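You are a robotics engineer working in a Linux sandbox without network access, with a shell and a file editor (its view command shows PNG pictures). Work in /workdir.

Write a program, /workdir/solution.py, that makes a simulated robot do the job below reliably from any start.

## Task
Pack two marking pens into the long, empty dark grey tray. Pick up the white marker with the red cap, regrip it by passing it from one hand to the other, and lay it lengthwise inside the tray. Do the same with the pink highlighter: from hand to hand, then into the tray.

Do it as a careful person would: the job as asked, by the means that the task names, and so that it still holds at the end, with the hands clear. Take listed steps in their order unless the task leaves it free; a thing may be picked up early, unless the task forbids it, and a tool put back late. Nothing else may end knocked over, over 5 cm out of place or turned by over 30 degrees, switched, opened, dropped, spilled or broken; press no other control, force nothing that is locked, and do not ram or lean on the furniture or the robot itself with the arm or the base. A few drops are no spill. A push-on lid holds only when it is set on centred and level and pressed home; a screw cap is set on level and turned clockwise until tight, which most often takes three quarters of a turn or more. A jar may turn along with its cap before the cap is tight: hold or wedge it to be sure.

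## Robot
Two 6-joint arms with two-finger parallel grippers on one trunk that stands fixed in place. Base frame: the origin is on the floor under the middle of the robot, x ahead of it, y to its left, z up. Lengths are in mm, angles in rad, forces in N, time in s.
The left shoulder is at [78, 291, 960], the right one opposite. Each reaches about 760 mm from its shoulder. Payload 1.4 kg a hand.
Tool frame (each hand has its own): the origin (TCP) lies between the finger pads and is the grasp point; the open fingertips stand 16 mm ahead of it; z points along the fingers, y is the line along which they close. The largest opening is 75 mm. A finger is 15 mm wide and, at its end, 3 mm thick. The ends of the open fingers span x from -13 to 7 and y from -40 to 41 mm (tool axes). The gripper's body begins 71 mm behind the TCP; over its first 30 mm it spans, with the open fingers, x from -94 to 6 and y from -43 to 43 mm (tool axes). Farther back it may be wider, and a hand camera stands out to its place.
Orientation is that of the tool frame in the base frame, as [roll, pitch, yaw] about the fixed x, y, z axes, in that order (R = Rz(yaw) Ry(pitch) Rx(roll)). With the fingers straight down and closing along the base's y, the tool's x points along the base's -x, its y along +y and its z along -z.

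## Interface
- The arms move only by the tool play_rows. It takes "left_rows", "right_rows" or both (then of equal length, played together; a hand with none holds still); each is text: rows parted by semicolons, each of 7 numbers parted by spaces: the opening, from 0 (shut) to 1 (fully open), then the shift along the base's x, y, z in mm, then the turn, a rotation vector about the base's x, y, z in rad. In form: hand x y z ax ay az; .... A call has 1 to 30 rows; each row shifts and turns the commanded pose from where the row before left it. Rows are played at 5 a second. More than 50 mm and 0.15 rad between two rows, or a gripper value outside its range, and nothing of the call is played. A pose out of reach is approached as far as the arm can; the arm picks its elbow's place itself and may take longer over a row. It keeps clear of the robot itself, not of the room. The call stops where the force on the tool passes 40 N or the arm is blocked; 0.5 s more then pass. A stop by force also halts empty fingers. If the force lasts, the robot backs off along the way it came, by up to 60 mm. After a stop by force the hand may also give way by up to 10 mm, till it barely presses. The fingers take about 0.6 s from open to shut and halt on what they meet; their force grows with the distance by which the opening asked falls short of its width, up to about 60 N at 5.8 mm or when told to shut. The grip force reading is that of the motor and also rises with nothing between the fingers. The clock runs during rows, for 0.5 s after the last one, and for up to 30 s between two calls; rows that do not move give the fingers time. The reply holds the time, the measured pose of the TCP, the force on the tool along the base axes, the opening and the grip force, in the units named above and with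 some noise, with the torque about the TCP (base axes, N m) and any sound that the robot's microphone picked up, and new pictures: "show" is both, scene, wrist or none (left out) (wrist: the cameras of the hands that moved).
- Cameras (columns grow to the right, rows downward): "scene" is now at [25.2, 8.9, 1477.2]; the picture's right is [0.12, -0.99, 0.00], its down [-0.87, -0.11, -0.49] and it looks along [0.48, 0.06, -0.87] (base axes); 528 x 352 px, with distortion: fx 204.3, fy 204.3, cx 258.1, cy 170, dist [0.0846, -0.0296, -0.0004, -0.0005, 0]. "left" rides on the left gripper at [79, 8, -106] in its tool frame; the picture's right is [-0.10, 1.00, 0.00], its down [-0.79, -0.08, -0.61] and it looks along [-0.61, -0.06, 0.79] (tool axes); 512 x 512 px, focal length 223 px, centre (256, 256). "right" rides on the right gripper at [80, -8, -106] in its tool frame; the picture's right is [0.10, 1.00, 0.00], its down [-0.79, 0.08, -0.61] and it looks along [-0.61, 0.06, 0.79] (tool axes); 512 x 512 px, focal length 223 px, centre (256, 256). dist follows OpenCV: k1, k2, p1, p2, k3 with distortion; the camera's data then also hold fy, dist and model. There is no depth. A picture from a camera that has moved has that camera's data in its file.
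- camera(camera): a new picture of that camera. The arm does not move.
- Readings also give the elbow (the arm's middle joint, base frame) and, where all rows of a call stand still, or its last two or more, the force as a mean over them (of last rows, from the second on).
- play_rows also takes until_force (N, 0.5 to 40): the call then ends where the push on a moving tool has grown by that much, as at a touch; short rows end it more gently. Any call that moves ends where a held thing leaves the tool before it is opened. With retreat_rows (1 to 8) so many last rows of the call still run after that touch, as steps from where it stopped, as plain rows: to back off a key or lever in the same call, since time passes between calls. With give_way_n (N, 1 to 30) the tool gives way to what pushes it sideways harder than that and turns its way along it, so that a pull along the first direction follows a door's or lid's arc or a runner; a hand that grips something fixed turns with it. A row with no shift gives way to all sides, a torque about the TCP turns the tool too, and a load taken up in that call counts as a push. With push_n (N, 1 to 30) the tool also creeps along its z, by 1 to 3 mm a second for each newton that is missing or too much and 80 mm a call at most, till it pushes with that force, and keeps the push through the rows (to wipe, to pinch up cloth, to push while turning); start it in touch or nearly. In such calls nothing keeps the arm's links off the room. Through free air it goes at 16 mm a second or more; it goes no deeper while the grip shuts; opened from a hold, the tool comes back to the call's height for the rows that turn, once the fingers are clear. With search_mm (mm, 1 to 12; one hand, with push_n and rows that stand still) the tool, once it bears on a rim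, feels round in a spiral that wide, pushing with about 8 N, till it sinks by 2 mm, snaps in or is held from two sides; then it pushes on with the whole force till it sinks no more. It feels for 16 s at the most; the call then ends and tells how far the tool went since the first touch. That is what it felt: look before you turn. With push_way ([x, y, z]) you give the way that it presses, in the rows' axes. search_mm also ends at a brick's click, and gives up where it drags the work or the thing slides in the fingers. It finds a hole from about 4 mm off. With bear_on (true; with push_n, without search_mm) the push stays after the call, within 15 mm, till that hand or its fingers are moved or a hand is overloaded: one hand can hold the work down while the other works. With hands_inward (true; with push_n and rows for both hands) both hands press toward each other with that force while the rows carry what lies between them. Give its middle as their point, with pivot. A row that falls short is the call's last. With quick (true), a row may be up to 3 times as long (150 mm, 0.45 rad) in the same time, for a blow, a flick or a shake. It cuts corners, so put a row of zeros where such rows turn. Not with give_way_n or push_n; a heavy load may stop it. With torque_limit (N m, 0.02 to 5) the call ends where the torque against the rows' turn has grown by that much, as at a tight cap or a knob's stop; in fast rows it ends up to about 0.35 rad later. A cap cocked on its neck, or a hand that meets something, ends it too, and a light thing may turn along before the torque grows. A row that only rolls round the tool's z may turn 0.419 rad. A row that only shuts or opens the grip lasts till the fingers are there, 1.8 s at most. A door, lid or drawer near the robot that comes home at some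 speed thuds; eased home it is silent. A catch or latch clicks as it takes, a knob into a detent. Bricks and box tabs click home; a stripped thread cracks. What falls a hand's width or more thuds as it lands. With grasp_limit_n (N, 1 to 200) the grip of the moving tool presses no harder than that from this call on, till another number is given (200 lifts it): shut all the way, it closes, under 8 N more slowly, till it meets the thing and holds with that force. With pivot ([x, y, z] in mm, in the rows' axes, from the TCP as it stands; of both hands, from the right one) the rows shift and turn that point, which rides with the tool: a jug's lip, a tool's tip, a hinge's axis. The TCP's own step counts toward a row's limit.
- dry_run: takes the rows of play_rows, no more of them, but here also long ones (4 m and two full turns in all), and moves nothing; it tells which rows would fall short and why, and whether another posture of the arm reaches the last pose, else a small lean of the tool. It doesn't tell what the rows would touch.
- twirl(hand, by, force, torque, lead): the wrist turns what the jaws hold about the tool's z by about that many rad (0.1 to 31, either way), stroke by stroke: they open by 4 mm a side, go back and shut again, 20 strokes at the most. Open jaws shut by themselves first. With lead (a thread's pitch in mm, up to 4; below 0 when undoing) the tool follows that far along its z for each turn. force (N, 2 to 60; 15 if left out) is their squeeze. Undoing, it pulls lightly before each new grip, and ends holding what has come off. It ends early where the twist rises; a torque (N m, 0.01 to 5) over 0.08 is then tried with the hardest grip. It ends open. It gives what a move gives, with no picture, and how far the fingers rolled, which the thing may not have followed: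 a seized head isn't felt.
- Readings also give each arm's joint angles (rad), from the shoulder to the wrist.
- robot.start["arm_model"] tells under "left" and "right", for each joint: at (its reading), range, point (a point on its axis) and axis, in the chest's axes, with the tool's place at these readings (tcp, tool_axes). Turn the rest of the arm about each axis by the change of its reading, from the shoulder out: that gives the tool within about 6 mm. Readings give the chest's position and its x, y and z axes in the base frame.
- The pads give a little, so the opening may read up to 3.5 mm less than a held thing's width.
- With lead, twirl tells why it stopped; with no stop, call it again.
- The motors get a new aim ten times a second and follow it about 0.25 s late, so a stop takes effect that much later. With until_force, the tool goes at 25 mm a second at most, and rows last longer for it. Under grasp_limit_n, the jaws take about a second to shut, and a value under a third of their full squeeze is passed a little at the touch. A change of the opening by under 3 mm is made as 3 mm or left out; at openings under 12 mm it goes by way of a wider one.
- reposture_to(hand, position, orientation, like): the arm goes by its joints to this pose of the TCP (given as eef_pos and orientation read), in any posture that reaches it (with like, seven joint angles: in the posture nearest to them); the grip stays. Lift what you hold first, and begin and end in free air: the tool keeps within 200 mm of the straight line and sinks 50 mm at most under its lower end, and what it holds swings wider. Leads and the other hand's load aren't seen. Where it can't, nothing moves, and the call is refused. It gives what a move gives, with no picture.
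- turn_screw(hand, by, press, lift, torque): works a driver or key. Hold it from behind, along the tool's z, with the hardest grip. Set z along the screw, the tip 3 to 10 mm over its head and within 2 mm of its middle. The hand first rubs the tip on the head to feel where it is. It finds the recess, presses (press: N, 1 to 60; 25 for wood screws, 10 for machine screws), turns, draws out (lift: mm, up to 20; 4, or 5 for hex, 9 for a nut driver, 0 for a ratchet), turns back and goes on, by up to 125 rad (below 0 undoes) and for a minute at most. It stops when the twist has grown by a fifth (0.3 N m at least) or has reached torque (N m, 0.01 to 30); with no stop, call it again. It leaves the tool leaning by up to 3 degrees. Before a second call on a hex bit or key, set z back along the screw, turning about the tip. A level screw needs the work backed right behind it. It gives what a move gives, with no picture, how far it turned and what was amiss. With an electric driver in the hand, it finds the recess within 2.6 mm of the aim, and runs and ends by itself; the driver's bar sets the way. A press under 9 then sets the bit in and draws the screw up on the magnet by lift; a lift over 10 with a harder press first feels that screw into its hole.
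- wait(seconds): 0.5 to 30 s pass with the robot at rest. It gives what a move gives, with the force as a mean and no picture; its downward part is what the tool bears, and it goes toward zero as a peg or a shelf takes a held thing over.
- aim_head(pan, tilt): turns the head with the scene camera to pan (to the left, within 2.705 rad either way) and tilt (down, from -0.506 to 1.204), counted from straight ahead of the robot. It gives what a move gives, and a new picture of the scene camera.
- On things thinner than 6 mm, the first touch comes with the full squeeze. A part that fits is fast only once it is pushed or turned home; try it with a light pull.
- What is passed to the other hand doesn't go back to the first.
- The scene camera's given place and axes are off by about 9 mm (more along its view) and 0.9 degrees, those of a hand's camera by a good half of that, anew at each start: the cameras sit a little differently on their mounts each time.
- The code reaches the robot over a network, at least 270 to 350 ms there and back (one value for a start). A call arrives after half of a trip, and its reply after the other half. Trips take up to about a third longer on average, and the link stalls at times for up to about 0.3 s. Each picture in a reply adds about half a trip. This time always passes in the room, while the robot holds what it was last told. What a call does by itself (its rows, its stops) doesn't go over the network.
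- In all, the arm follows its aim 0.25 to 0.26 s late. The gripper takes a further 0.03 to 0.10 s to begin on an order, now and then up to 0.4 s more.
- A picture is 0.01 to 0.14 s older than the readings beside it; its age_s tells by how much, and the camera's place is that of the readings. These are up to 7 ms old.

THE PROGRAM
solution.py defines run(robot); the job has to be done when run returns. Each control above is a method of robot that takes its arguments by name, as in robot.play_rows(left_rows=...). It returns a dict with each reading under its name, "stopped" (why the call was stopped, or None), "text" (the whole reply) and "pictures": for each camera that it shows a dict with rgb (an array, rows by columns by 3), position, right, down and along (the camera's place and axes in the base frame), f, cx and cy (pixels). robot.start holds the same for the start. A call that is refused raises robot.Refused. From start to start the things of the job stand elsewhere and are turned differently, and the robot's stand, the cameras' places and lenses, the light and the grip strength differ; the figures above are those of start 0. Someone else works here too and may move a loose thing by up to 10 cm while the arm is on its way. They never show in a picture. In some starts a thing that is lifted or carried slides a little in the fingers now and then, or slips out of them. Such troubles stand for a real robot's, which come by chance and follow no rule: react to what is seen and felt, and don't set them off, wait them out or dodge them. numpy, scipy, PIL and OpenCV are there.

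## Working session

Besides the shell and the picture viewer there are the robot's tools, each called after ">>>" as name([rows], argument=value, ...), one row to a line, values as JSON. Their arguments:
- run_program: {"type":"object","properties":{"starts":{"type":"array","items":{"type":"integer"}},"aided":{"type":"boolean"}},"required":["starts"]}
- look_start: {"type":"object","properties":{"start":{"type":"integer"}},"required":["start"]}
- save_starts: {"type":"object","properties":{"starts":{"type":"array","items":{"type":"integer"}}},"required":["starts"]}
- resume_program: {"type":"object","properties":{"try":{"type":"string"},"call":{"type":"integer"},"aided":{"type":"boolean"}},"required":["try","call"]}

Start 0 reads:
time: 0.0
left_eef_pos: [294.0, 158.5, 1015.2]
left_orientation: [-3.141, -0.002, 3.142]
left_force: [0.4, -0.1, 0.0]
left_torque: [0.01, 0.03, 0.0]
left_finger_gap: 74.9
left_grip_force: 0.0
left_joint angles: [0.469, 0.161, 0.0, 1.511, 1.47, 1.569, 0.471]
left_elbow: [115.9, 272.1, 1221.1]
right_eef_pos: [270.5, -450.3, 989.0]
right_orientation: [-3.13, 0.0, 3.136]
right_force: [0.9, -0.1, -0.7]
right_torque: [-0.01, -0.03, -0.01]
right_finger_gap: 74.9
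right_grip_force: 0.1
right_joint angles: [-0.527, 0.082, 0.0, 1.703, 1.349, 1.581, -0.524]
right_elbow: [96.0, -321.0, 1223.0]
chest position: [0.0, 0.0, 960.1]
chest axes: [[1.0, -0.0002, 0.0], [0.0002, 1.0, 0.0], [0.0, 0.0, 1.0]]
head pan, tilt: [0.126, 1.065]
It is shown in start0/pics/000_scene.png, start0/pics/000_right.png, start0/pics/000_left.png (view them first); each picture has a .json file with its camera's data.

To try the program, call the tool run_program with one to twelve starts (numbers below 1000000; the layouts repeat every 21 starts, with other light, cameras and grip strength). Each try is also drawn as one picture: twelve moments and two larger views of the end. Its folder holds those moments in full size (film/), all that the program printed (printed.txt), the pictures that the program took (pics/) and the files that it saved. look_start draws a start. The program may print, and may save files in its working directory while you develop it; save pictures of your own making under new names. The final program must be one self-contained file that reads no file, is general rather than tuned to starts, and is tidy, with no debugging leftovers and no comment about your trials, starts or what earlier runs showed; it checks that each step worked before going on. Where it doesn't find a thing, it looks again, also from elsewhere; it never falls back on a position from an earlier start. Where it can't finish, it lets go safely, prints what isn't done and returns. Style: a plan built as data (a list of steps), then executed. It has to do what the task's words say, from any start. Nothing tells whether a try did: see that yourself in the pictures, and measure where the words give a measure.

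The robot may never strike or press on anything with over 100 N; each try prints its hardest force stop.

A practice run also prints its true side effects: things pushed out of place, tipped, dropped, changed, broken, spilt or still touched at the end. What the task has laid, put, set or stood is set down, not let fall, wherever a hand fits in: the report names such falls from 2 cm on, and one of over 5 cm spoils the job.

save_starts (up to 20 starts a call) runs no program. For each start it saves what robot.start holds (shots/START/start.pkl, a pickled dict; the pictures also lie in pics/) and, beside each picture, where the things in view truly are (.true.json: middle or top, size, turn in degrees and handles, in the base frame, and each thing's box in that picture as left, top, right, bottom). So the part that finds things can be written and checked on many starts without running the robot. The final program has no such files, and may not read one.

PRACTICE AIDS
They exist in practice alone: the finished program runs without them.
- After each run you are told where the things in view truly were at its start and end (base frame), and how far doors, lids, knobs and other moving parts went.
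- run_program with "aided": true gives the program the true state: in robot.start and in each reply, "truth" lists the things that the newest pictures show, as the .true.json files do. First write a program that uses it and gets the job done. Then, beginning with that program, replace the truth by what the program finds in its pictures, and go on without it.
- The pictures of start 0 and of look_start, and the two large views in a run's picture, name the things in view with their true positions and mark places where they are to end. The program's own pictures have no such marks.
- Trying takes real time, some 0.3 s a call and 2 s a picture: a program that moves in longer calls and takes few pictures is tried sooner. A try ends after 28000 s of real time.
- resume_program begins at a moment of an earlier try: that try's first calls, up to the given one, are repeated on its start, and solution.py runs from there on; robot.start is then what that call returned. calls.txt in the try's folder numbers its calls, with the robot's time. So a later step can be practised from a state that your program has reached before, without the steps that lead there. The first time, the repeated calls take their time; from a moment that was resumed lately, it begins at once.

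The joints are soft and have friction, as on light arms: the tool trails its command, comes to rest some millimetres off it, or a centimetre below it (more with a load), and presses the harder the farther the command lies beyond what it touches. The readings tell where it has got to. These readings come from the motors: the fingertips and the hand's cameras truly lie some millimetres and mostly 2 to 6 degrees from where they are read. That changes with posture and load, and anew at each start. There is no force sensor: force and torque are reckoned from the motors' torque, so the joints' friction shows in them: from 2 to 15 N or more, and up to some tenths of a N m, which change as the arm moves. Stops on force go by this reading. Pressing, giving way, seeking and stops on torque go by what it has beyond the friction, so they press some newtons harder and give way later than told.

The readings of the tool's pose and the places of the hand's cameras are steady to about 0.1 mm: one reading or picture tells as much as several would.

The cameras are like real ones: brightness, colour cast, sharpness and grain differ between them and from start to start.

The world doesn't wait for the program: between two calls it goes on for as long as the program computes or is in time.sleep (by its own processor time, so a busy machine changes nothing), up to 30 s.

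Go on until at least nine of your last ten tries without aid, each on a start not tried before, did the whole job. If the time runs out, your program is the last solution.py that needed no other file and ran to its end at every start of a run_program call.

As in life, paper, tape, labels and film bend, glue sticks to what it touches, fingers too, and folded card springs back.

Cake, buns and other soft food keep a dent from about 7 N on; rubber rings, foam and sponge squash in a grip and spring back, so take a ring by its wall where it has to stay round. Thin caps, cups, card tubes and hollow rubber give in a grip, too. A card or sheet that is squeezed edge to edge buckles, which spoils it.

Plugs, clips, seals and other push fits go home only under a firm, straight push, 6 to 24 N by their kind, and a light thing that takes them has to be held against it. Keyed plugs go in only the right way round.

```bash
cd /workdir; ls -laR . | head -50; cat start0/pics/*.json; nproc; python3 -V
```

```text
.:
total 16
drwxr-xr-x  4 agent agent 4096 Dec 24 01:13 .
drwxr-xr-x 22 root  root  4096 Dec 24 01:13 ..
drwxr-xr-x  2 agent agent 4096 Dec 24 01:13 pics
drwxr-xr-x  3 agent agent 4096 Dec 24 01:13 start0

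./pics:
total 8
drwxr-xr-x 2 agent agent 4096 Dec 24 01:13 .
drwxr-xr-x 4 agent agent 4096 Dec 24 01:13 ..

./start0:
total 12
drwxr-xr-x 3 agent agent 4096 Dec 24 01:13 .
drwxr-xr-x 4 agent agent 4096 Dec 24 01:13 ..
drwxr-xr-x 2 agent agent 4096 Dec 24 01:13 pics

./start0/pics:
total 1120
drwxr-xr-x 2 agent agent   4096 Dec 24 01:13 .
drwxr-xr-x 3 agent agent   4096 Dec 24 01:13 ..
-rw-r--r-- 1 agent agent    196 Jan  1  1970 000_left.json
-rw-r--r-- 1 agent agent 430612 Jan  1  1970 000_left.png
-rw-r--r-- 1 agent agent    197 Jan  1  1970 000_right.json
-rw-r--r-- 1 agent agent 377834 Jan  1  1970 000_right.png
-rw-r--r-- 1 agent agent    272 Jan  1  1970 000_scene.json
-rw-r--r-- 1 agent agent 307364 Jan  1  1970 000_scene.png
{"position": [214.4, 166.4, 1121.4], "right": [0.0975, 0.9953, -0.0007], "down": [0.7886, -0.0768, 0.6101], "along": [0.6071, -0.06, -0.7923], "f": 223.4, "cx": 256.0, "cy": 256.0, "age_s": 0.118}{"position": [190.8, -456.5, 1095.6], "right": [-0.0924, 0.9956, -0.0136], "down": [0.7877, 0.0814, 0.6107], "along": [0.609, 0.0457, -0.7918], "f": 223.4, "cx": 256.0, "cy": 256.0, "age_s": 0.121}{"position": [25.2, 8.9, 1477.2], "right": [0.125, -0.9922, 0.0], "down": [-0.8676, -0.1093, -0.4852], "along": [0.4814, 0.0607, -0.8744], "f": 204.3, "cx": 258.1, "cy": 170.0, "fy": 204.3, "dist": [0.0846, -0.0296, -0.0004, -0.0005, 0], "model": "radial", "age_s": 0.124}2
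Python 3.13.15
```

View /workdir/start0/pics/000_scene.png

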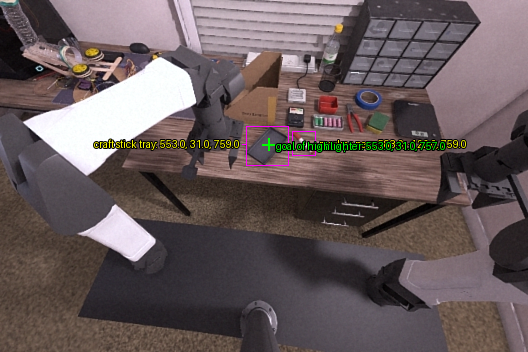

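View /workdir/start0/pics/000_right.png

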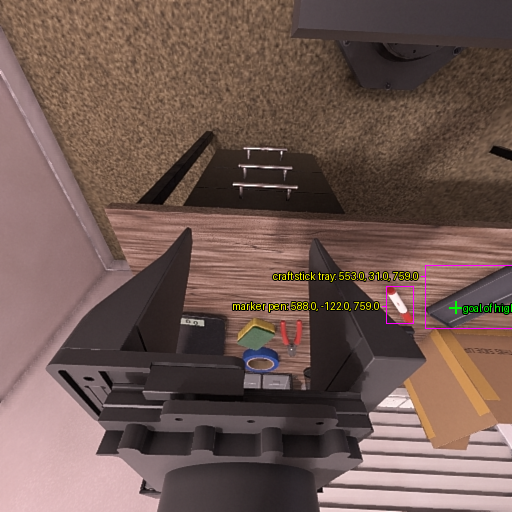

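View /workdir/start0/pics/000_left.png

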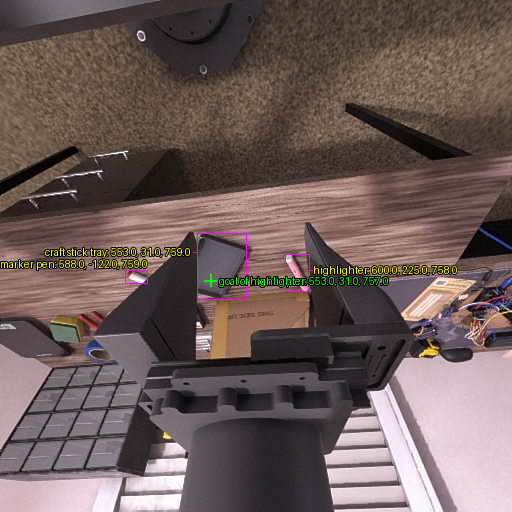

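>>> save_starts(starts=[0,1,2,3,4,5,6,7,8,9,10,11,12,13,14,15,16,17,18,19])

```text
shots/0: start.pkl, pics/000_scene.true.json, pics/000_right.true.json, pics/000_left.true.json
shots/1: start.pkl, pics/000_scene.true.json, pics/000_right.true.json, pics/000_left.true.json
shots/2: start.pkl, pics/000_scene.true.json, pics/000_right.true.json, pics/000_left.true.json
shots/3: start.pkl, pics/000_scene.true.json, pics/000_right.true.json, pics/000_left.true.json
shots/4: start.pkl, pics/000_scene.true.json, pics/000_right.true.json, pics/000_left.true.json
shots/5: start.pkl, pics/000_scene.true.json, pics/000_right.true.json, pics/000_left.true.json
shots/6: start.pkl, pics/000_scene.true.json, pics/000_right.true.json, pics/000_left.true.json
shots/7: start.pkl, pics/000_scene.true.json, pics/000_right.true.json, pics/000_left.true.json
shots/8: start.pkl, pics/000_scene.true.json, pics/000_right.true.json, pics/000_left.true.json
shots/9: start.pkl, pics/000_scene.true.json, pics/000_right.true.json, pics/000_left.true.json
shots/10: start.pkl, pics/000_scene.true.json, pics/000_right.true.json, pics/000_left.true.json
shots/11: start.pkl, pics/000_scene.true.json, pics/000_right.true.json, pics/000_left.true.json
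shots/12: start.pkl, pics/000_scene.true.json, pics/000_right.true.json, pics/000_left.true.json
shots/13: start.pkl, pics/000_scene.true.json, pics/000_right.true.json, pics/000_left.true.json
shots/14: start.pkl, pics/000_scene.true.json, pics/000_right.true.json, pics/000_left.true.json
shots/15: start.pkl, pics/000_scene.true.json, pics/000_right.true.json, pics/000_left.true.json
shots/16: start.pkl, pics/000_scene.true.json, pics/000_right.true.json, pics/000_left.true.json
shots/17: start.pkl, pics/000_scene.true.json, pics/000_right.true.json, pics/000_left.true.json
shots/18: start.pkl, pics/000_scene.true.json, pics/000_right.true.json, pics/000_left.true.json
shots/19: start.pkl, pics/000_scene.true.json, pics/000_right.true.json, pics/000_left.true.json
```

```bash
cd /workdir; ls -R shots | head -40; cat shots/0/pics/*.true.json; cat shots/0/*.true.json
```

```text
shots:
0
1
10
11
12
13
14
15
16
17
18
19
2
3
4
5
6
7
8
9

shots/0:
pics
start.pkl

shots/0/pics:
000_left.json
000_left.png
000_left.true.json
000_right.json
000_right.png
000_right.true.json
000_scene.json
000_scene.png
000_scene.true.json

shots/1:
pics
start.pkl
{"time_s": 0.0, "things": [{"name": "marker pen", "centre": [588.0, -122.0, 759.0], "size": [135.0, 20.0, 18.0], "yaw": 41.0, "tilt": 0, "foot_top_z": [750.0, 768.0], "box": [125, 270, 147, 283]}, {"name": "craft stick tray", "centre": [553.0, 31.0, 759.0], "size": [175.0, 100.0, 18.0], "yaw": -31.0, "tilt": 0, "foot_top_z": [750.0, 768.0], "box": [197, 233, 246, 299]}, {"name": "highlighter", "centre": [600.0, 225.0, 758.0], "size": [122.0, 17.0, 17.0], "yaw": 20.0, "tilt": 0, "foot_top_z": [750.0, 767.0], "box": [285, 254, 309, 291]}]}{"time_s": 0.0, "things": [{"name": "marker pen", "centre": [588.0, -122.0, 759.0], "size": [135.0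, 20.0, 18.0], "yaw": 41.0, "tilt": 0, "foot_top_z": [750.0, 768.0], "box": [386, 286, 413, 323]}, {"name": "craft stick tray", "centre": [553.0, 31.0, 759.0], "size": [175.0, 100.0, 18.0], "yaw": -31.0, "tilt": 0, "foot_top_z": [750.0, 768.0], "box": [425, 265, 512, 328]}, {"name": "highlighter", "centre": [600.0, 225.0, 758.0], "size": [122.0, 17.0, 17.0], "yaw": 20.0, "tilt": 0, "foot_top_z": [750.0, 767.0]}]}{"time_s": 0.0, "things": [{"name": "marker pen", "centre": [588.0, -122.0, 759.0], "size": [135.0, 20.0, 18.0], "yaw": 41.0, "tilt": 0, "foot_top_z": [750.0, 768.0], "box": [292, 131, 315, 155]}, {"name": "craft stick tray", "centre": [553.0, 31.0, 759.0], "size": [175.0, 100.0, 18.0], "yaw": -31.0, "tilt": 0, "foot_top_z": [750.0, 768.0], "box": [246, 126, 288, 165]}, {"name": "highlighter", "centre": [600.0, 225.0, 758.0], "size": [122.0, 17.0, 17.0], "yaw": 20.0, "tilt": 0, "foot_top_z": [750.0, 767.0]}]}cat: 'shots/0/*.true.json': No such file or directory
```

```bash
cd /workdir; cat > ov.py <<'E'
import json,pickle,numpy as np,glob
np.set_printoptions(precision=3,suppress=True,linewidth=200)
for s in range(20):
    th={}
    for c in ['scene','left','right']:
        for t in json.load(open(f'shots/{s}/pics/000_{c}.true.json'))['things']:
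            th[t['name']]=t
    d=pickle.load(open(f'shots/{s}/start.pkl','rb'))
    print(s,' | '.join(f"{k[:6]} {t['centre']} {t['size']} {t['yaw']}" for k,t in sorted(th.items())))
    print('    ',d['left_eef_pos'],d['right_eef_pos'],d['left_orientation'],d['right_orientation'],d.get('chest position'),d.get('head pan, tilt'))
d=pickle.load(open(f'shots/0/start.pkl','rb'))
for k,v in d.items():
    if k!='pictures': print(k,':',v)
print({k:{a:(b if a!='rgb' else b.shape) for a,b in v.items()} for k,v in d['pictures'].items()})
E
python3 ov.py
```

```text
0 craft  [553.0, 31.0, 759.0] [175.0, 100.0, 18.0] -31.0 | highli [600.0, 225.0, 758.0] [122.0, 17.0, 17.0] 20.0 | marker [588.0, -122.0, 759.0] [135.0, 20.0, 18.0] 41.0
     [294.0, 158.5, 1015.2] [270.5, -450.3, 989.0] [-3.141, -0.002, 3.142] [-3.13, 0.0, 3.136] [0.0, 0.0, 960.1] [0.126, 1.065]
1 craft  [486.0, -15.0, 759.0] [175.0, 100.0, 18.0] 4.0 | highli [455.0, 134.0, 758.0] [122.0, 17.0, 17.0] -117.0 | marker [504.0, -264.0, 759.0] [135.0, 20.0, 18.0] 61.0
     [300.3, 146.3, 1011.3] [258.3, -471.5, 994.8] [3.138, 0.004, 3.136] [-3.128, -0.003, -3.14] [-0.0, 0.0, 960.0] [-0.136, 0.833]
2 craft  [523.0, 26.0, 759.0] [175.0, 100.0, 18.0] 90.0 | highli [484.0, 275.0, 758.0] [122.0, 17.0, 17.0] 101.0 | marker [459.0, -160.0, 759.0] [135.0, 20.0, 18.0] -94.0
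     [291.9, 161.2, 1023.4] [270.6, -454.4, 958.0] [-3.133, 0.0, 3.142] [-3.129, -0.003, 3.138] [-0.0, 0.1, 960.1] [-0.162, 1.148]Traceback (most recent call last):
  File "/workdir/ov.py", line 9, in <module>
    print(s,' | '.join(f"{k[:6]} {t['centre']} {t['size']} {t['yaw']}" for k,t in sorted(th.items())))
            ~~~~~~~~~~^^^^^^^^^^^^^^^^^^^^^^^^^^^^^^^^^^^^^^^^^^^^^^^^^^^^^^^^^^^^^^^^^^^^^^^^^^^^^^^
  File "/workdir/ov.py", line 9, in <genexpr>
    print(s,' | '.join(f"{k[:6]} {t['centre']} {t['size']} {t['yaw']}" for k,t in sorted(th.items())))
                                                ~^^^^^^^^
KeyError: 'size'
```

```bash
cd /workdir; cat shots/3/pics/000_scene.true.json; echo; sed -i "s/{t\['size'\]} {t\['yaw'\]}/{t.get('yaw')}/; s/t\['centre'\]/t.get('centre')/" ov.py; python3 ov.py
```

```text
{"time_s": 0.0, "things": [{"name": "marker pen", "centre": [450.0, -366.0, 759.0], "size": [135.0, 20.0, 18.0], "yaw": 97.0, "tilt": 0, "foot_top_z": [750.0, 768.0], "box": [282, 168, 318, 189]}, {"name": "craft stick tray", "centre": [450.0, -142.0, 759.0], "size": [175.0, 100.0, 18.0], "yaw": 16.0, "tilt": 0, "foot_top_z": [750.0, 768.0], "box": [210, 176, 267, 231]}, {"name": "highlighter", "centre": [541.0, 163.0, 758.0], "size": [122.0, 17.0, 17.0], "yaw": -72.0, "tilt": 0, "foot_top_z": [750.0, 767.0], "box": [112, 214, 130, 228]}, {"name": "AA battery", "centre": [660.0, -280.0, 761.0], "size": [50.0, 15.0, 14.0], "yaw": 0.0, "tilt": 0, "foot_top_z": [754.0, 768.0], "box": [248, 139, 256, 150]}, {"name": "AA battery", "centre": [660.0, -260.0, 761.0], "size": [50.0, 15.0, 14.0], "yaw": 0.0, "tilt": 0, "foot_top_z": [754.0, 768.0], "box": [244, 140, 252, 151]}, {"name": "AA battery", "centre": [660.0, -240.0, 761.0], "size": [50.0, 15.0, 14.0], "yaw":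 0.0, "tilt": 0, "foot_top_z": [754.0, 768.0], "box": [239, 142, 247, 153]}, {"name": "AA battery", "centre": [660.0, -220.0, 761.0], "size": [50.0, 15.0, 14.0], "yaw": 0.0, "tilt": 0, "foot_top_z": [754.0, 768.0], "box": [234, 143, 242, 155]}, {"name": "battery tray", "centre": [660.0, -230.0, 760.0], "size": [130.0, 75.0, 20.0], "yaw": -90.0, "tilt": 0, "foot_top_z": [750.0, 770.0], "box": [220, 135, 260, 162]}, {"name": "rechargeable AA battery", "centre": [660.0, -200.0, 761.0], "size": [50.0, 15.0, 14.0], "yaw": 0.0, "tilt": 0, "foot_top_z": [754.0, 768.0], "box": [228, 145, 236, 156]}, {"name": "rechargeable AA battery", "centre": [660.0, -180.0, 761.0], "size": [50.0, 15.0, 14.0], "yaw": 0.0, "tilt": 0, "foot_top_z": [754.0, 768.0], "box": [223, 147, 231, 158]}, {"name": "sponge", "centre": [675.0, -445.0, 766.0], "corners": [[729.0, -440.0, 753.0], [649.0, -398.0, 753.0], [621.0, -451.0, 767.0], [700.0, -493.0, 779.0]], "top_z": 782.0, "box": [282, 117, 286, 126]}, {"name": "pliers", "centre": [707.0, -353.0, 758.0], "size": [173.0, 40.0, 16.0], "yaw": 9.0, "tilt": 1, "foot_top_z": [748.0, 767.0], "handles": [[666.0, -351.0, 757.0]], "box": [250, 118, 271, 133]}, {"name": "test button", "centre": [666.0, -85.0, 771.0], "handles": [[666.0, -85.0, 773.0]], "moves": "slides", "axis": [0.0, 0.0, -1.0], "now": -0.0, "shut_open": [0.0, 2.0]}, {"name": "battery tester", "centre": [675.0, -85.0, 767.0], "size": [75.0, 105.0, 34.0], "yaw": -90.0, "tilt": 0, "foot_top_z": [750.0, 784.0], "box": [187, 142, 215, 172]}]}
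0 craft  [553.0, 31.0, 759.0] -31.0 | highli [600.0, 225.0, 758.0] 20.0 | marker [588.0, -122.0, 759.0] 41.0
     [294.0, 158.5, 1015.2] [270.5, -450.3, 989.0] [-3.141, -0.002, 3.142] [-3.13, 0.0, 3.136] [0.0, 0.0, 960.1] [0.126, 1.065]
1 craft  [486.0, -15.0, 759.0] 4.0 | highli [455.0, 134.0, 758.0] -117.0 | marker [504.0, -264.0, 759.0] 61.0
     [300.3, 146.3, 1011.3] [258.3, -471.5, 994.8] [3.138, 0.004, 3.136] [-3.128, -0.003, -3.14] [-0.0, 0.0, 960.0] [-0.136, 0.833]
2 craft  [523.0, 26.0, 759.0] 90.0 | highli [484.0, 275.0, 758.0] 101.0 | marker [459.0, -160.0, 759.0] -94.0
     [291.9, 161.2, 1023.4] [270.6, -454.4, 958.0] [-3.133, 0.0, 3.142] [-3.129, -0.003, 3.138] [-0.0, 0.1, 960.1] [-0.162, 1.148]
3 AA bat [660.0, -220.0, 761.0] 0.0 | batter [675.0, -85.0, 767.0] -90.0 | batter [660.0, -230.0, 760.0] -90.0 | craft  [450.0, -142.0, 759.0] 16.0 | highli [541.0, 163.0, 758.0] -72.0 | marker [450.0, -366.0, 759.0] 97.0 | pliers [707.0, -353.0, 758.0] 9.0 | rechar [660.0, -180.0, 761.0] 0.0 | sponge [675.0, -445.0, 766.0] None | test b [666.0, -85.0, 771.0] None
     [268.1, 46.8, 960.1] [349.8, -295.8, 959.6] [-3.131, -0.002, 3.136] [3.136, 0.005, -3.14] [0.1, -0.1, 959.9] [-0.417, 0.902]
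4 craft  [501.0, 36.0, 759.0] -88.0 | highli [464.0, 226.0, 758.0] 11.0 | marker [444.0, -241.0, 759.0] -6.0
     [250.6, 103.8, 1015.8] [275.6, -449.3, 958.0] [-3.131, -0.006, 3.138] [-3.136, 0.002, 3.14] [0.0, 0.2, 960.0] [-0.284, 1.201]
5 craft  [474.0, -13.0, 759.0] 11.0 | highli [585.0, 195.0, 758.0] -5.0 | marker [598.0, -241.0, 759.0] -87.0
     [312.1, 121.3, 959.5] [256.9, -467.9, 957.3] [3.138, 0.005, -3.141] [-3.131, -0.007, 3.14] [-0.1, 0.1, 960.0] [-0.042, 0.986]
6 9 volt [672.0, 295.0, 776.0] -90.0 | AA bat [660.0, -280.0, 761.0] 0.0 | batter [675.0, -85.0, 767.0] -90.0 | batter [660.0, -230.0, 760.0] -90.0 | craft  [483.0, -34.0, 759.0] -72.0 | highli [466.0, 213.0, 758.0] -40.0 | marker [487.0, -346.0, 759.0] 148.0 | rechar [660.0, -200.0, 761.0] 0.0 | target [733.0, 130.0, 851.0] -90.0 | test b [666.0, -85.0, 771.0] None
     [309.5, 123.1, 960.2] [300.3, -142.7, 959.6] [-3.131, 0.002, 3.14] [3.134, 0.0, -3.138] [0.1, -0.0, 960.0] [-0.204, 1.045]
7 craft  [491.0, -31.0, 759.0] -87.0 | highli [615.0, 116.0, 758.0] -100.0 | marker [527.0, -291.0, 759.0] -79.0
     [312.7, 108.7, 959.4] [252.1, -475.3, 1016.0] [3.14, -0.014, 3.138] [-3.133, -0.004, 3.14] [-0.1, -0.1, 960.1] [-0.419, 1.045]
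8 batter [675.0, -35.0, 767.0] -90.0 | craft  [478.0, -4.0, 759.0] -115.0 | highli [477.0, 162.0, 758.0] 11.0 | kitche [624.0, -612.0, 769.0] None | marker [519.0, -321.0, 759.0] -60.0 | target [733.0, 180.0, 851.0] -90.0
     [312.3, 115.3, 960.0] [261.2, -465.6, 978.4] [-3.135, 0.0, 3.138] [-3.13, -0.002, 3.136] [-0.2, 0.0, 960.0] [-0.223, 1.103]
9 craft  [545.0, 28.0, 759.0] 159.0 | marker [525.0, -185.0, 759.0] -64.0
     [309.0, 123.0, 959.8] [270.2, -453.1, 957.5] [-3.135, 0.0, 3.138] [-3.133, -0.009, 3.141] [0.1, 0.1, 959.9] [-0.253, 1.028]
10 craft  [527.0, -11.0, 759.0] 69.0 | highli [511.0, 326.0, 758.0] 141.0 | marker [428.0, -199.0, 759.0] -108.0
     [311.7, 117.2, 986.2] [259.7, -467.5, 958.1] [3.135, -0.007, 3.14] [-3.131, 0.0, 3.136] [-0.1, -0.0, 960.0] [0.393, 0.937]
11 craft  [541.0, 52.0, 759.0] 76.0 | highli [545.0, 310.0, 758.0] -5.0 | marker [505.0, -106.0, 759.0] 147.0
     [278.8, 184.6, 1020.6] [278.4, -444.6, 958.2] [3.137, 0.004, 3.14] [-3.131, -0.003, 3.14] [0.0, 0.1, 960.0] [0.038, 1.131]
12 AA bat [710.0, -280.0, 761.0] 0.0 | batter [725.0, -85.0, 767.0] -90.0 | batter [710.0, -230.0, 760.0] -90.0 | craft  [540.0, -57.0, 759.0] 84.0 | highli [566.0, 155.0, 758.0] -169.0 | marker [452.0, -258.0, 759.0] -43.0 | rechar [710.0, -200.0, 761.0] 0.0 | test b [716.0, -85.0, 771.0] None
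     [315.4, 110.6, 961.2] [350.7, -180.1, 959.3] [-3.124, 0.011, 3.14] [3.133, 0.0, -3.142] [0.1, 0.1, 959.9] [-0.229, 1.042]
13 9 volt [672.0, 295.0, 776.0] -90.0 | AA bat [660.0, -280.0, 761.0] 0.0 | batter [675.0, -85.0, 767.0] -90.0 | batter [660.0, -230.0, 760.0] -90.0 | craft  [466.0, -54.0, 759.0] 92.0 | highli [466.0, 133.0, 758.0] 160.0 | marker [485.0, -226.0, 759.0] 41.0 | pliers [707.0, -353.0, 758.0] 9.0 | rechar [660.0, -180.0, 761.0] 0.0 | target [733.0, 130.0, 851.0] -90.0 | test b [666.0, -85.0, 771.0] None
     [309.9, 121.6, 959.8] [339.1, -202.2, 959.7] [-3.135, 0.0, 3.138] [3.131, 0.004, 3.14] [0.0, 0.2, 959.8] [-0.37, 1.072]
14 craft  [508.0, 1.0, 759.0] 79.0 | highli [432.0, 261.0, 758.0] -15.0 | marker [614.0, -196.0, 759.0] -71.0
     [308.6, 124.5, 960.1] [262.2, -460.6, 1018.0] [-3.129, 0.002, 3.138] [-3.133, 0.0, 3.138] [0.0, -0.1, 960.0] [0.089, 0.869]
15 craft  [581.0, -50.0, 759.0] 172.0 | highli [495.0, 76.0, 758.0] -42.0 | marker [565.0, -249.0, 759.0] -113.0
     [320.5, 90.3, 960.5] [248.0, -481.3, 958.6] [-3.129, 0.002, 3.138] [-3.135, -0.007, 3.138] [0.0, 0.0, 960.1] [0.075, 1.028]
16 craft  [514.0, -34.0, 759.0] 82.0 | highli [581.0, 191.0, 758.0] -157.0 | marker [576.0, -203.0, 759.0] 134.0
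     [255.2, 98.2, 1017.3] [252.1, -477.7, 958.1] [-3.136, 0.002, 3.14] [-3.136, -0.003, 3.137] [0.1, -0.1, 960.0] [-0.117, 0.904]
17 AA bat [660.0, -230.0, 761.0] 0.0 | batter [675.0, -35.0, 767.0] -90.0 | batter [660.0, -180.0, 760.0] -90.0 | craft  [503.0, -5.0, 759.0] -99.0 | highli [585.0, 193.0, 758.0] -84.0 | marker [440.0, -194.0, 759.0] 60.0 | pliers [707.0, -303.0, 758.0] 9.0 | rechar [660.0, -130.0, 761.0] 0.0 | sponge [675.0, -395.0, 766.0] None
     [302.7, 142.0, 988.1] [347.8, -185.5, 959.5] [3.136, 0.003, 3.138] [3.133, 0.002, -3.141] [0.1, 0.1, 959.9] [-0.372, 0.967]
18 craft  [511.0, -51.0, 759.0] 85.0 | highli [479.0, 226.0, 758.0] -11.0 | marker [564.0, -260.0, 759.0] -99.0
     [267.2, 59.8, 960.1] [245.5, -482.0, 991.3] [-3.14, 0.007, 3.138] [-3.131, -0.002, 3.14] [0.1, -0.1, 960.2] [0.108, 1.166]
19 craft  [487.0, -92.0, 759.0] 164.0 | highli [543.0, 245.0, 758.0] -100.0 | kitche [624.0, -612.0, 769.0] None | marker [514.0, -312.0, 759.0] -164.0 | test b [666.0, -35.0, 771.0] None
     [269.2, 35.7, 960.9] [280.7, -570.3, 961.7] [3.131, 0.0, 3.138] [-3.126, 0.0, 3.14] [0.1, -0.1, 960.1] [-0.188, 0.876]
stopped : None
text : time: 0.0
left_eef_pos: [294.0, 158.5, 1015.2]
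left_orientation: [-3.141, -0.002, 3.142]
left_force: [0.4, -0.1, 0.0]
left_torque: [0.01, 0.03, 0.0]
left_finger_gap: 74.9
left_grip_force: 0.0
left_joint angles: [0.469, 0.161, 0.0, 1.511, 1.47, 1.569, 0.471]
left_elbow: [115.9, 272.1, 1221.1]
right_eef_pos: [270.5, -450.3, 989.0]
right_orientation: [-3.13, 0.0, 3.136]
right_force: [0.9, -0.1, -0.7]
right_torque: [-0.01, -0.03, -0.01]
right_finger_gap: 74.9
right_grip_force: 0.1
right_joint angles: [-0.527, 0.082, 0.0, 1.703, 1.349, 1.581, -0.524]
right_elbow: [96.0, -321.0, 1223.0]
chest position: [0.0, 0.0, 960.1]
chest axes: [[1.0, -0.0002, 0.0], [0.0002, 1.0, 0.0], [0.0, 0.0, 1.0]]
head pan, tilt: [0.126, 1.065]
time : 0.0
left_eef_pos : [294.0, 158.5, 1015.2]
left_orientation : [-3.141, -0.002, 3.142]
left_force : [0.4, -0.1, 0.0]
left_torque : [0.01, 0.03, 0.0]
left_finger_gap : 74.9
left_grip_force : 0.0
left_joint angles : [0.469, 0.161, 0.0, 1.511, 1.47, 1.569, 0.471]
left_elbow : [115.9, 272.1, 1221.1]
right_eef_pos : [270.5, -450.3, 989.0]
right_orientation : [-3.13, 0.0, 3.136]
right_force : [0.9, -0.1, -0.7]
right_torque : [-0.01, -0.03, -0.01]
right_finger_gap : 74.9
right_grip_force : 0.1
right_joint angles : [-0.527, 0.082, 0.0, 1.703, 1.349, 1.581, -0.524]
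right_elbow : [96.0, -321.0, 1223.0]
chest position : [0.0, 0.0, 960.1]
chest axes : [[1.0, -0.0002, 0.0], [0.0002, 1.0, 0.0], [0.0, 0.0, 1.0]]
head pan, tilt : [0.126, 1.065]
arm_model : {'left': {'at': [0.47019, 0.16109, 0.0, 1.5118, 1.47044, 1.56992, 0.47072], 'range': [[-2.58309, 3.01942], [-1.53589, 2.05949], [0.0, 0.0], [0.03491, 3.05433], [-1.53589, 1.53589], [0.03491, 3.10669], [-2.05949, 2.05949]], 'point': [[60.0, 300.0, -40.9], [77.8, 290.9, 0.0], [77.8, 290.9, 0.0], [115.6, 271.7, 260.6], [338.3, 158.5, 295.3], [373.4, 140.7, 221.2], [338.1, 158.6, 186.0]], 'axis': [[0.0, 0.0, -1.0], [0.4531, 0.8915, 0.0], [0.0, 0.0, 0.0], [0.4531, 0.8915, 0.0], [0.4531, 0.8915, 0.0], [0.8915, -0.4531, -0.0017], [0.0019, 0.0, 1.0]], 'slides': [False, False, False, False, False, False, False], 'tcp': [293.9, 158.6, 55.1], 'tool_axes': [[-1.0, -0.0004, 0.0019], [-0.0004, 1.0, 0.0], [-0.0019, 0.0, -1.0]]}, 'right': {'at': [-0.52744, 0.08255, 0.0, 1.70379, 1.34862, 1.58179, -0.52273], 'range': [[-2.58309, 3.01942], [-1.53589, 2.05949], [0.0, 0.0], [0.03491, 3.05433], [-1.53589, 1.53589], [0.03491, 3.10669], [-2.05949, 2.05949]], 'point': [[60.0, -300.0, -40.9], [77.3, -310.0, 0.0], [77.3, -310.0, 0.0], [96.1, -321.0, 263.1], [314.0, -447.9, 269.3], [348.5, -468.1, 195.6], [314.4, -448.7, 160.0]], 'axis': [[0.0, 0.0, 1.0], [0.5034, 0.8641, 0.0], [0.0, 0.0, 0.0], [0.5034, 0.8641, 0.0], [0.5034, 0.8641, 0.0], [-0.8641, 0.5034, -0.0068], [0.0003, -0.0129, -0.9999]], 'slides': [False, False, False, False, False, False, False], 'tcp': [270.5, -450.1, 29.0], 'tool_axes': [[-1.0, 0.0047, -0.0004], [0.0047, 0.9999, -0.0129], [0.0003, -0.0129, -0.9999]]}}
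{'scene': {'position': array([  25.2,    8.9, 1477.2]), 'right': array([ 0.125, -0.992,  0.   ]), 'down': array([-0.868, -0.109, -0.485]), 'along': array([ 0.481,  0.061, -0.874]), 'f': 204.3, 'cx': 258.1, 'cy': 170.0, 'fy': 204.3, 'dist': array([ 0.085, -0.03 , -0.   , -0.001,  0.   ]), 'model': 'radial', 'age_s': 0.124, 'rgb': (352, 528, 3)}, 'right': {'position': array([ 190.8, -456.5, 1095.6]), 'right': array([-0.092,  0.996, -0.014]), 'down': array([0.788, 0.081, 0.611]), 'along': array([ 0.609,  0.046, -0.792]), 'f': 223.4, 'cx': 256.0, 'cy': 256.0, 'age_s': 0.121, 'rgb': (512, 512, 3)}, 'left': {'position': array([ 214.4,  166.4, 1121.4]), 'right': array([ 0.098,  0.995, -0.001]), 'down': array([ 0.789, -0.077,  0.61 ]), 'along': array([ 0.607, -0.06 , -0.792]), 'f': 223.4, 'cx': 256.0, 'cy': 256.0, 'age_s': 0.118, 'rgb': (512, 512, 3)}}
```

```bash
cd /workdir; cat > mont.py <<'E'
import sys,cv2,numpy as np
def mont(files,out,cols=3,scale=1.0):
    ims=[cv2.imread(f) if isinstance(f,str) else f for f in files]
    ims=[cv2.resize(i,None,fx=scale,fy=scale,interpolation=cv2.INTER_CUBIC if scale>1 else cv2.INTER_AREA) for i in ims]
    h=max(i.shape[0] for i in ims);w=max(i.shape[1] for i in ims)
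    rows=(len(ims)+cols-1)//cols
    M=np.zeros((rows*h,cols*w,3),np.uint8)
    for k,i in enumerate(ims):
        i=i.copy()
        if isinstance(files[k],str): cv2.putText(i,files[k][-30:],(3,12),0,0.4,(0,255,255),1)
        M[k//cols*h:k//cols*h+i.shape[0],k%cols*w:k%cols*w+i.shape[1]]=i
    cv2.imwrite(out,M)
if __name__=='__main__':
    mont(sys.argv[4:],sys.argv[1],int(sys.argv[2]),float(sys.argv[3]))
E
mkdir -p v; python3 mont.py v/a.png 3 1 shots/{0,1,2,3,4,5,6,7,8,9,10,11}/pics/000_scene.png; python3 mont.py v/b.png 3 1 shots/{3,6,12}/pics/000_left.png shots/{3,6,12}/pics/000_right.png
```

```text
(no output)
```

View /workdir/v/a.png

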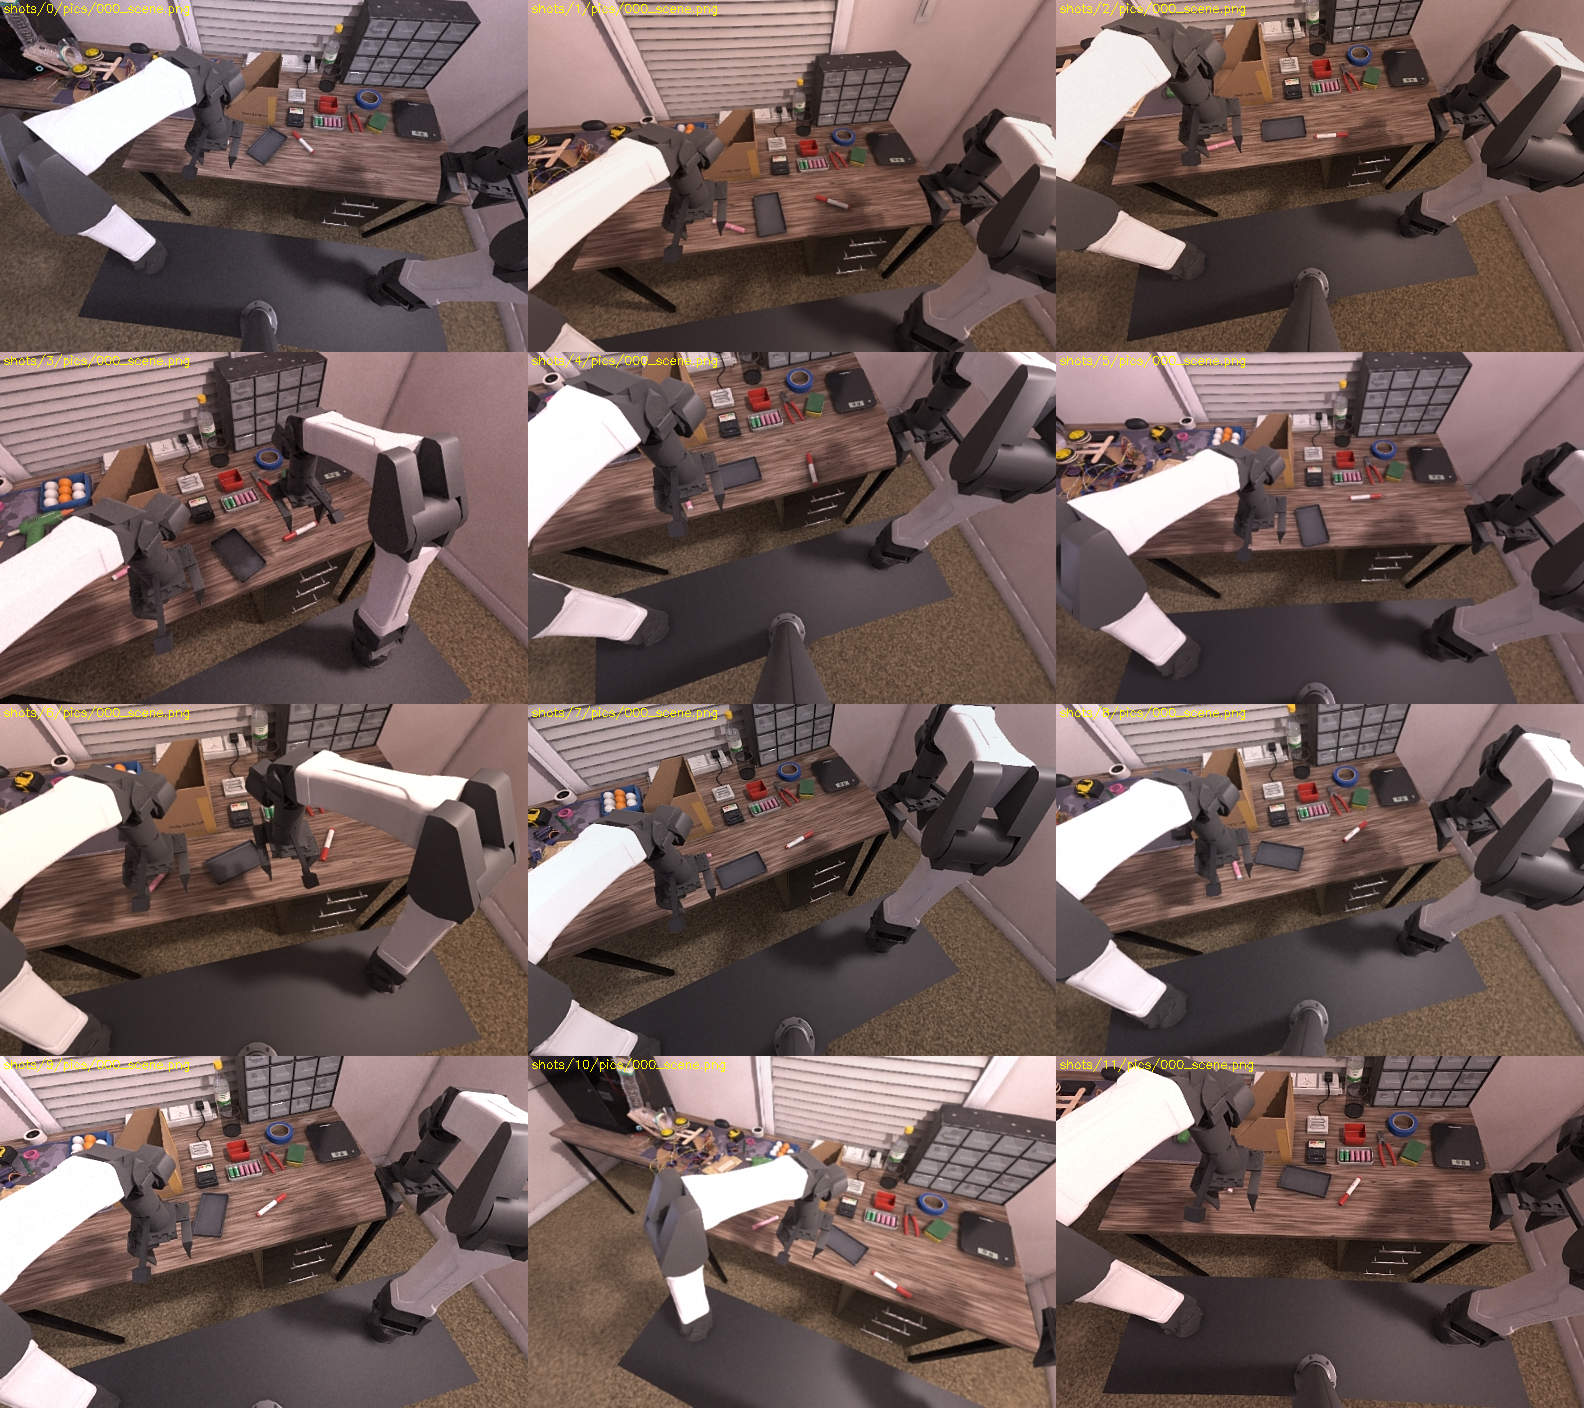

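View /workdir/v/b.png

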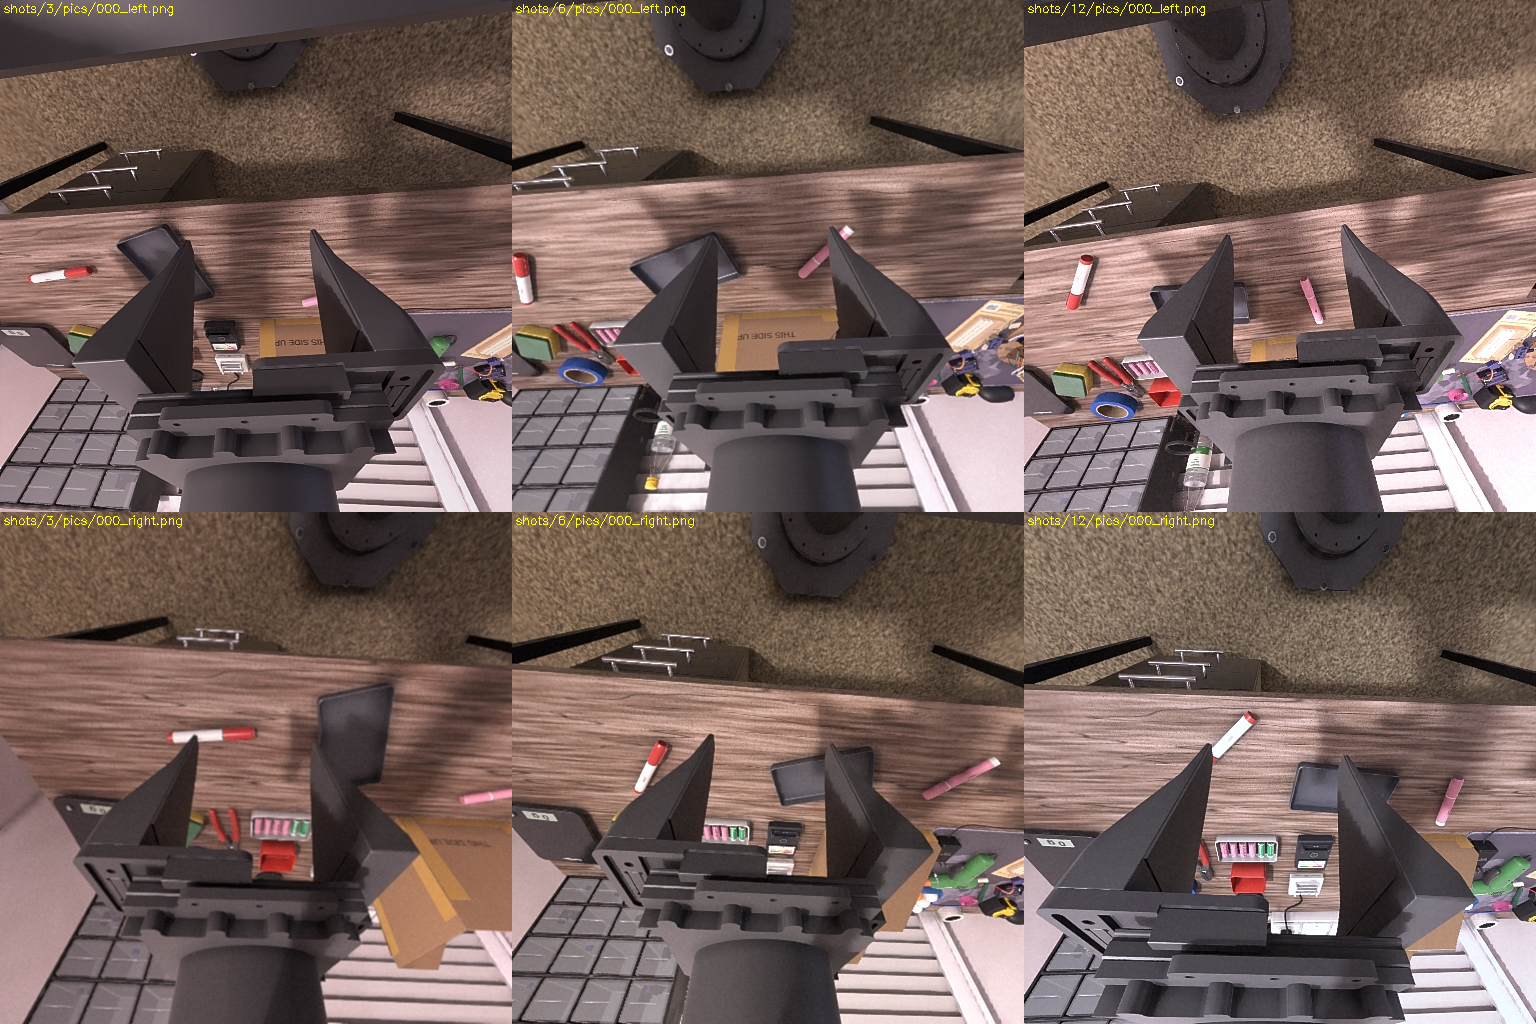

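>>> look_start(start=20)

```text
time: 0.0
left_eef_pos: [307.2, 130.5, 960.1]
left_orientation: [-3.13, 0.007, -3.142]
left_force: [0.7, -0.4, -0.1]
left_torque: [0.0, 0.0, -0.02]
left_finger_gap: 75.1
left_grip_force: 0.1
left_joint angles: [0.524, 0.237, 0.0, 1.637, 1.255, 1.562, 0.522]
left_elbow: [131.0, 259.0, 1217.0]
right_eef_pos: [247.6, -480.7, 1016.4]
right_orientation: [-3.129, -0.004, 3.141]
right_force: [-0.2, 0.4, 0.9]
right_torque: [-0.03, 0.01, 0.0]
right_finger_gap: 75.1
right_grip_force: 0.0
right_joint angles: [-0.654, 0.086, 0.0, 1.592, 1.459, 1.583, -0.654]
right_elbow: [94.0, -326.1, 1223.0]
chest position: [-0.1, 0.0, 959.9]
chest axes: [[1.0, -0.0002, 0.0], [0.0002, 1.0, 0.0], [0.0, 0.0, 1.0]]
head pan, tilt: [-0.187, 1.166]
pictures: runs/002_start20/pics/000_scene.png, runs/002_start20/pics/000_right.png, runs/002_start20/pics/000_left.png
```

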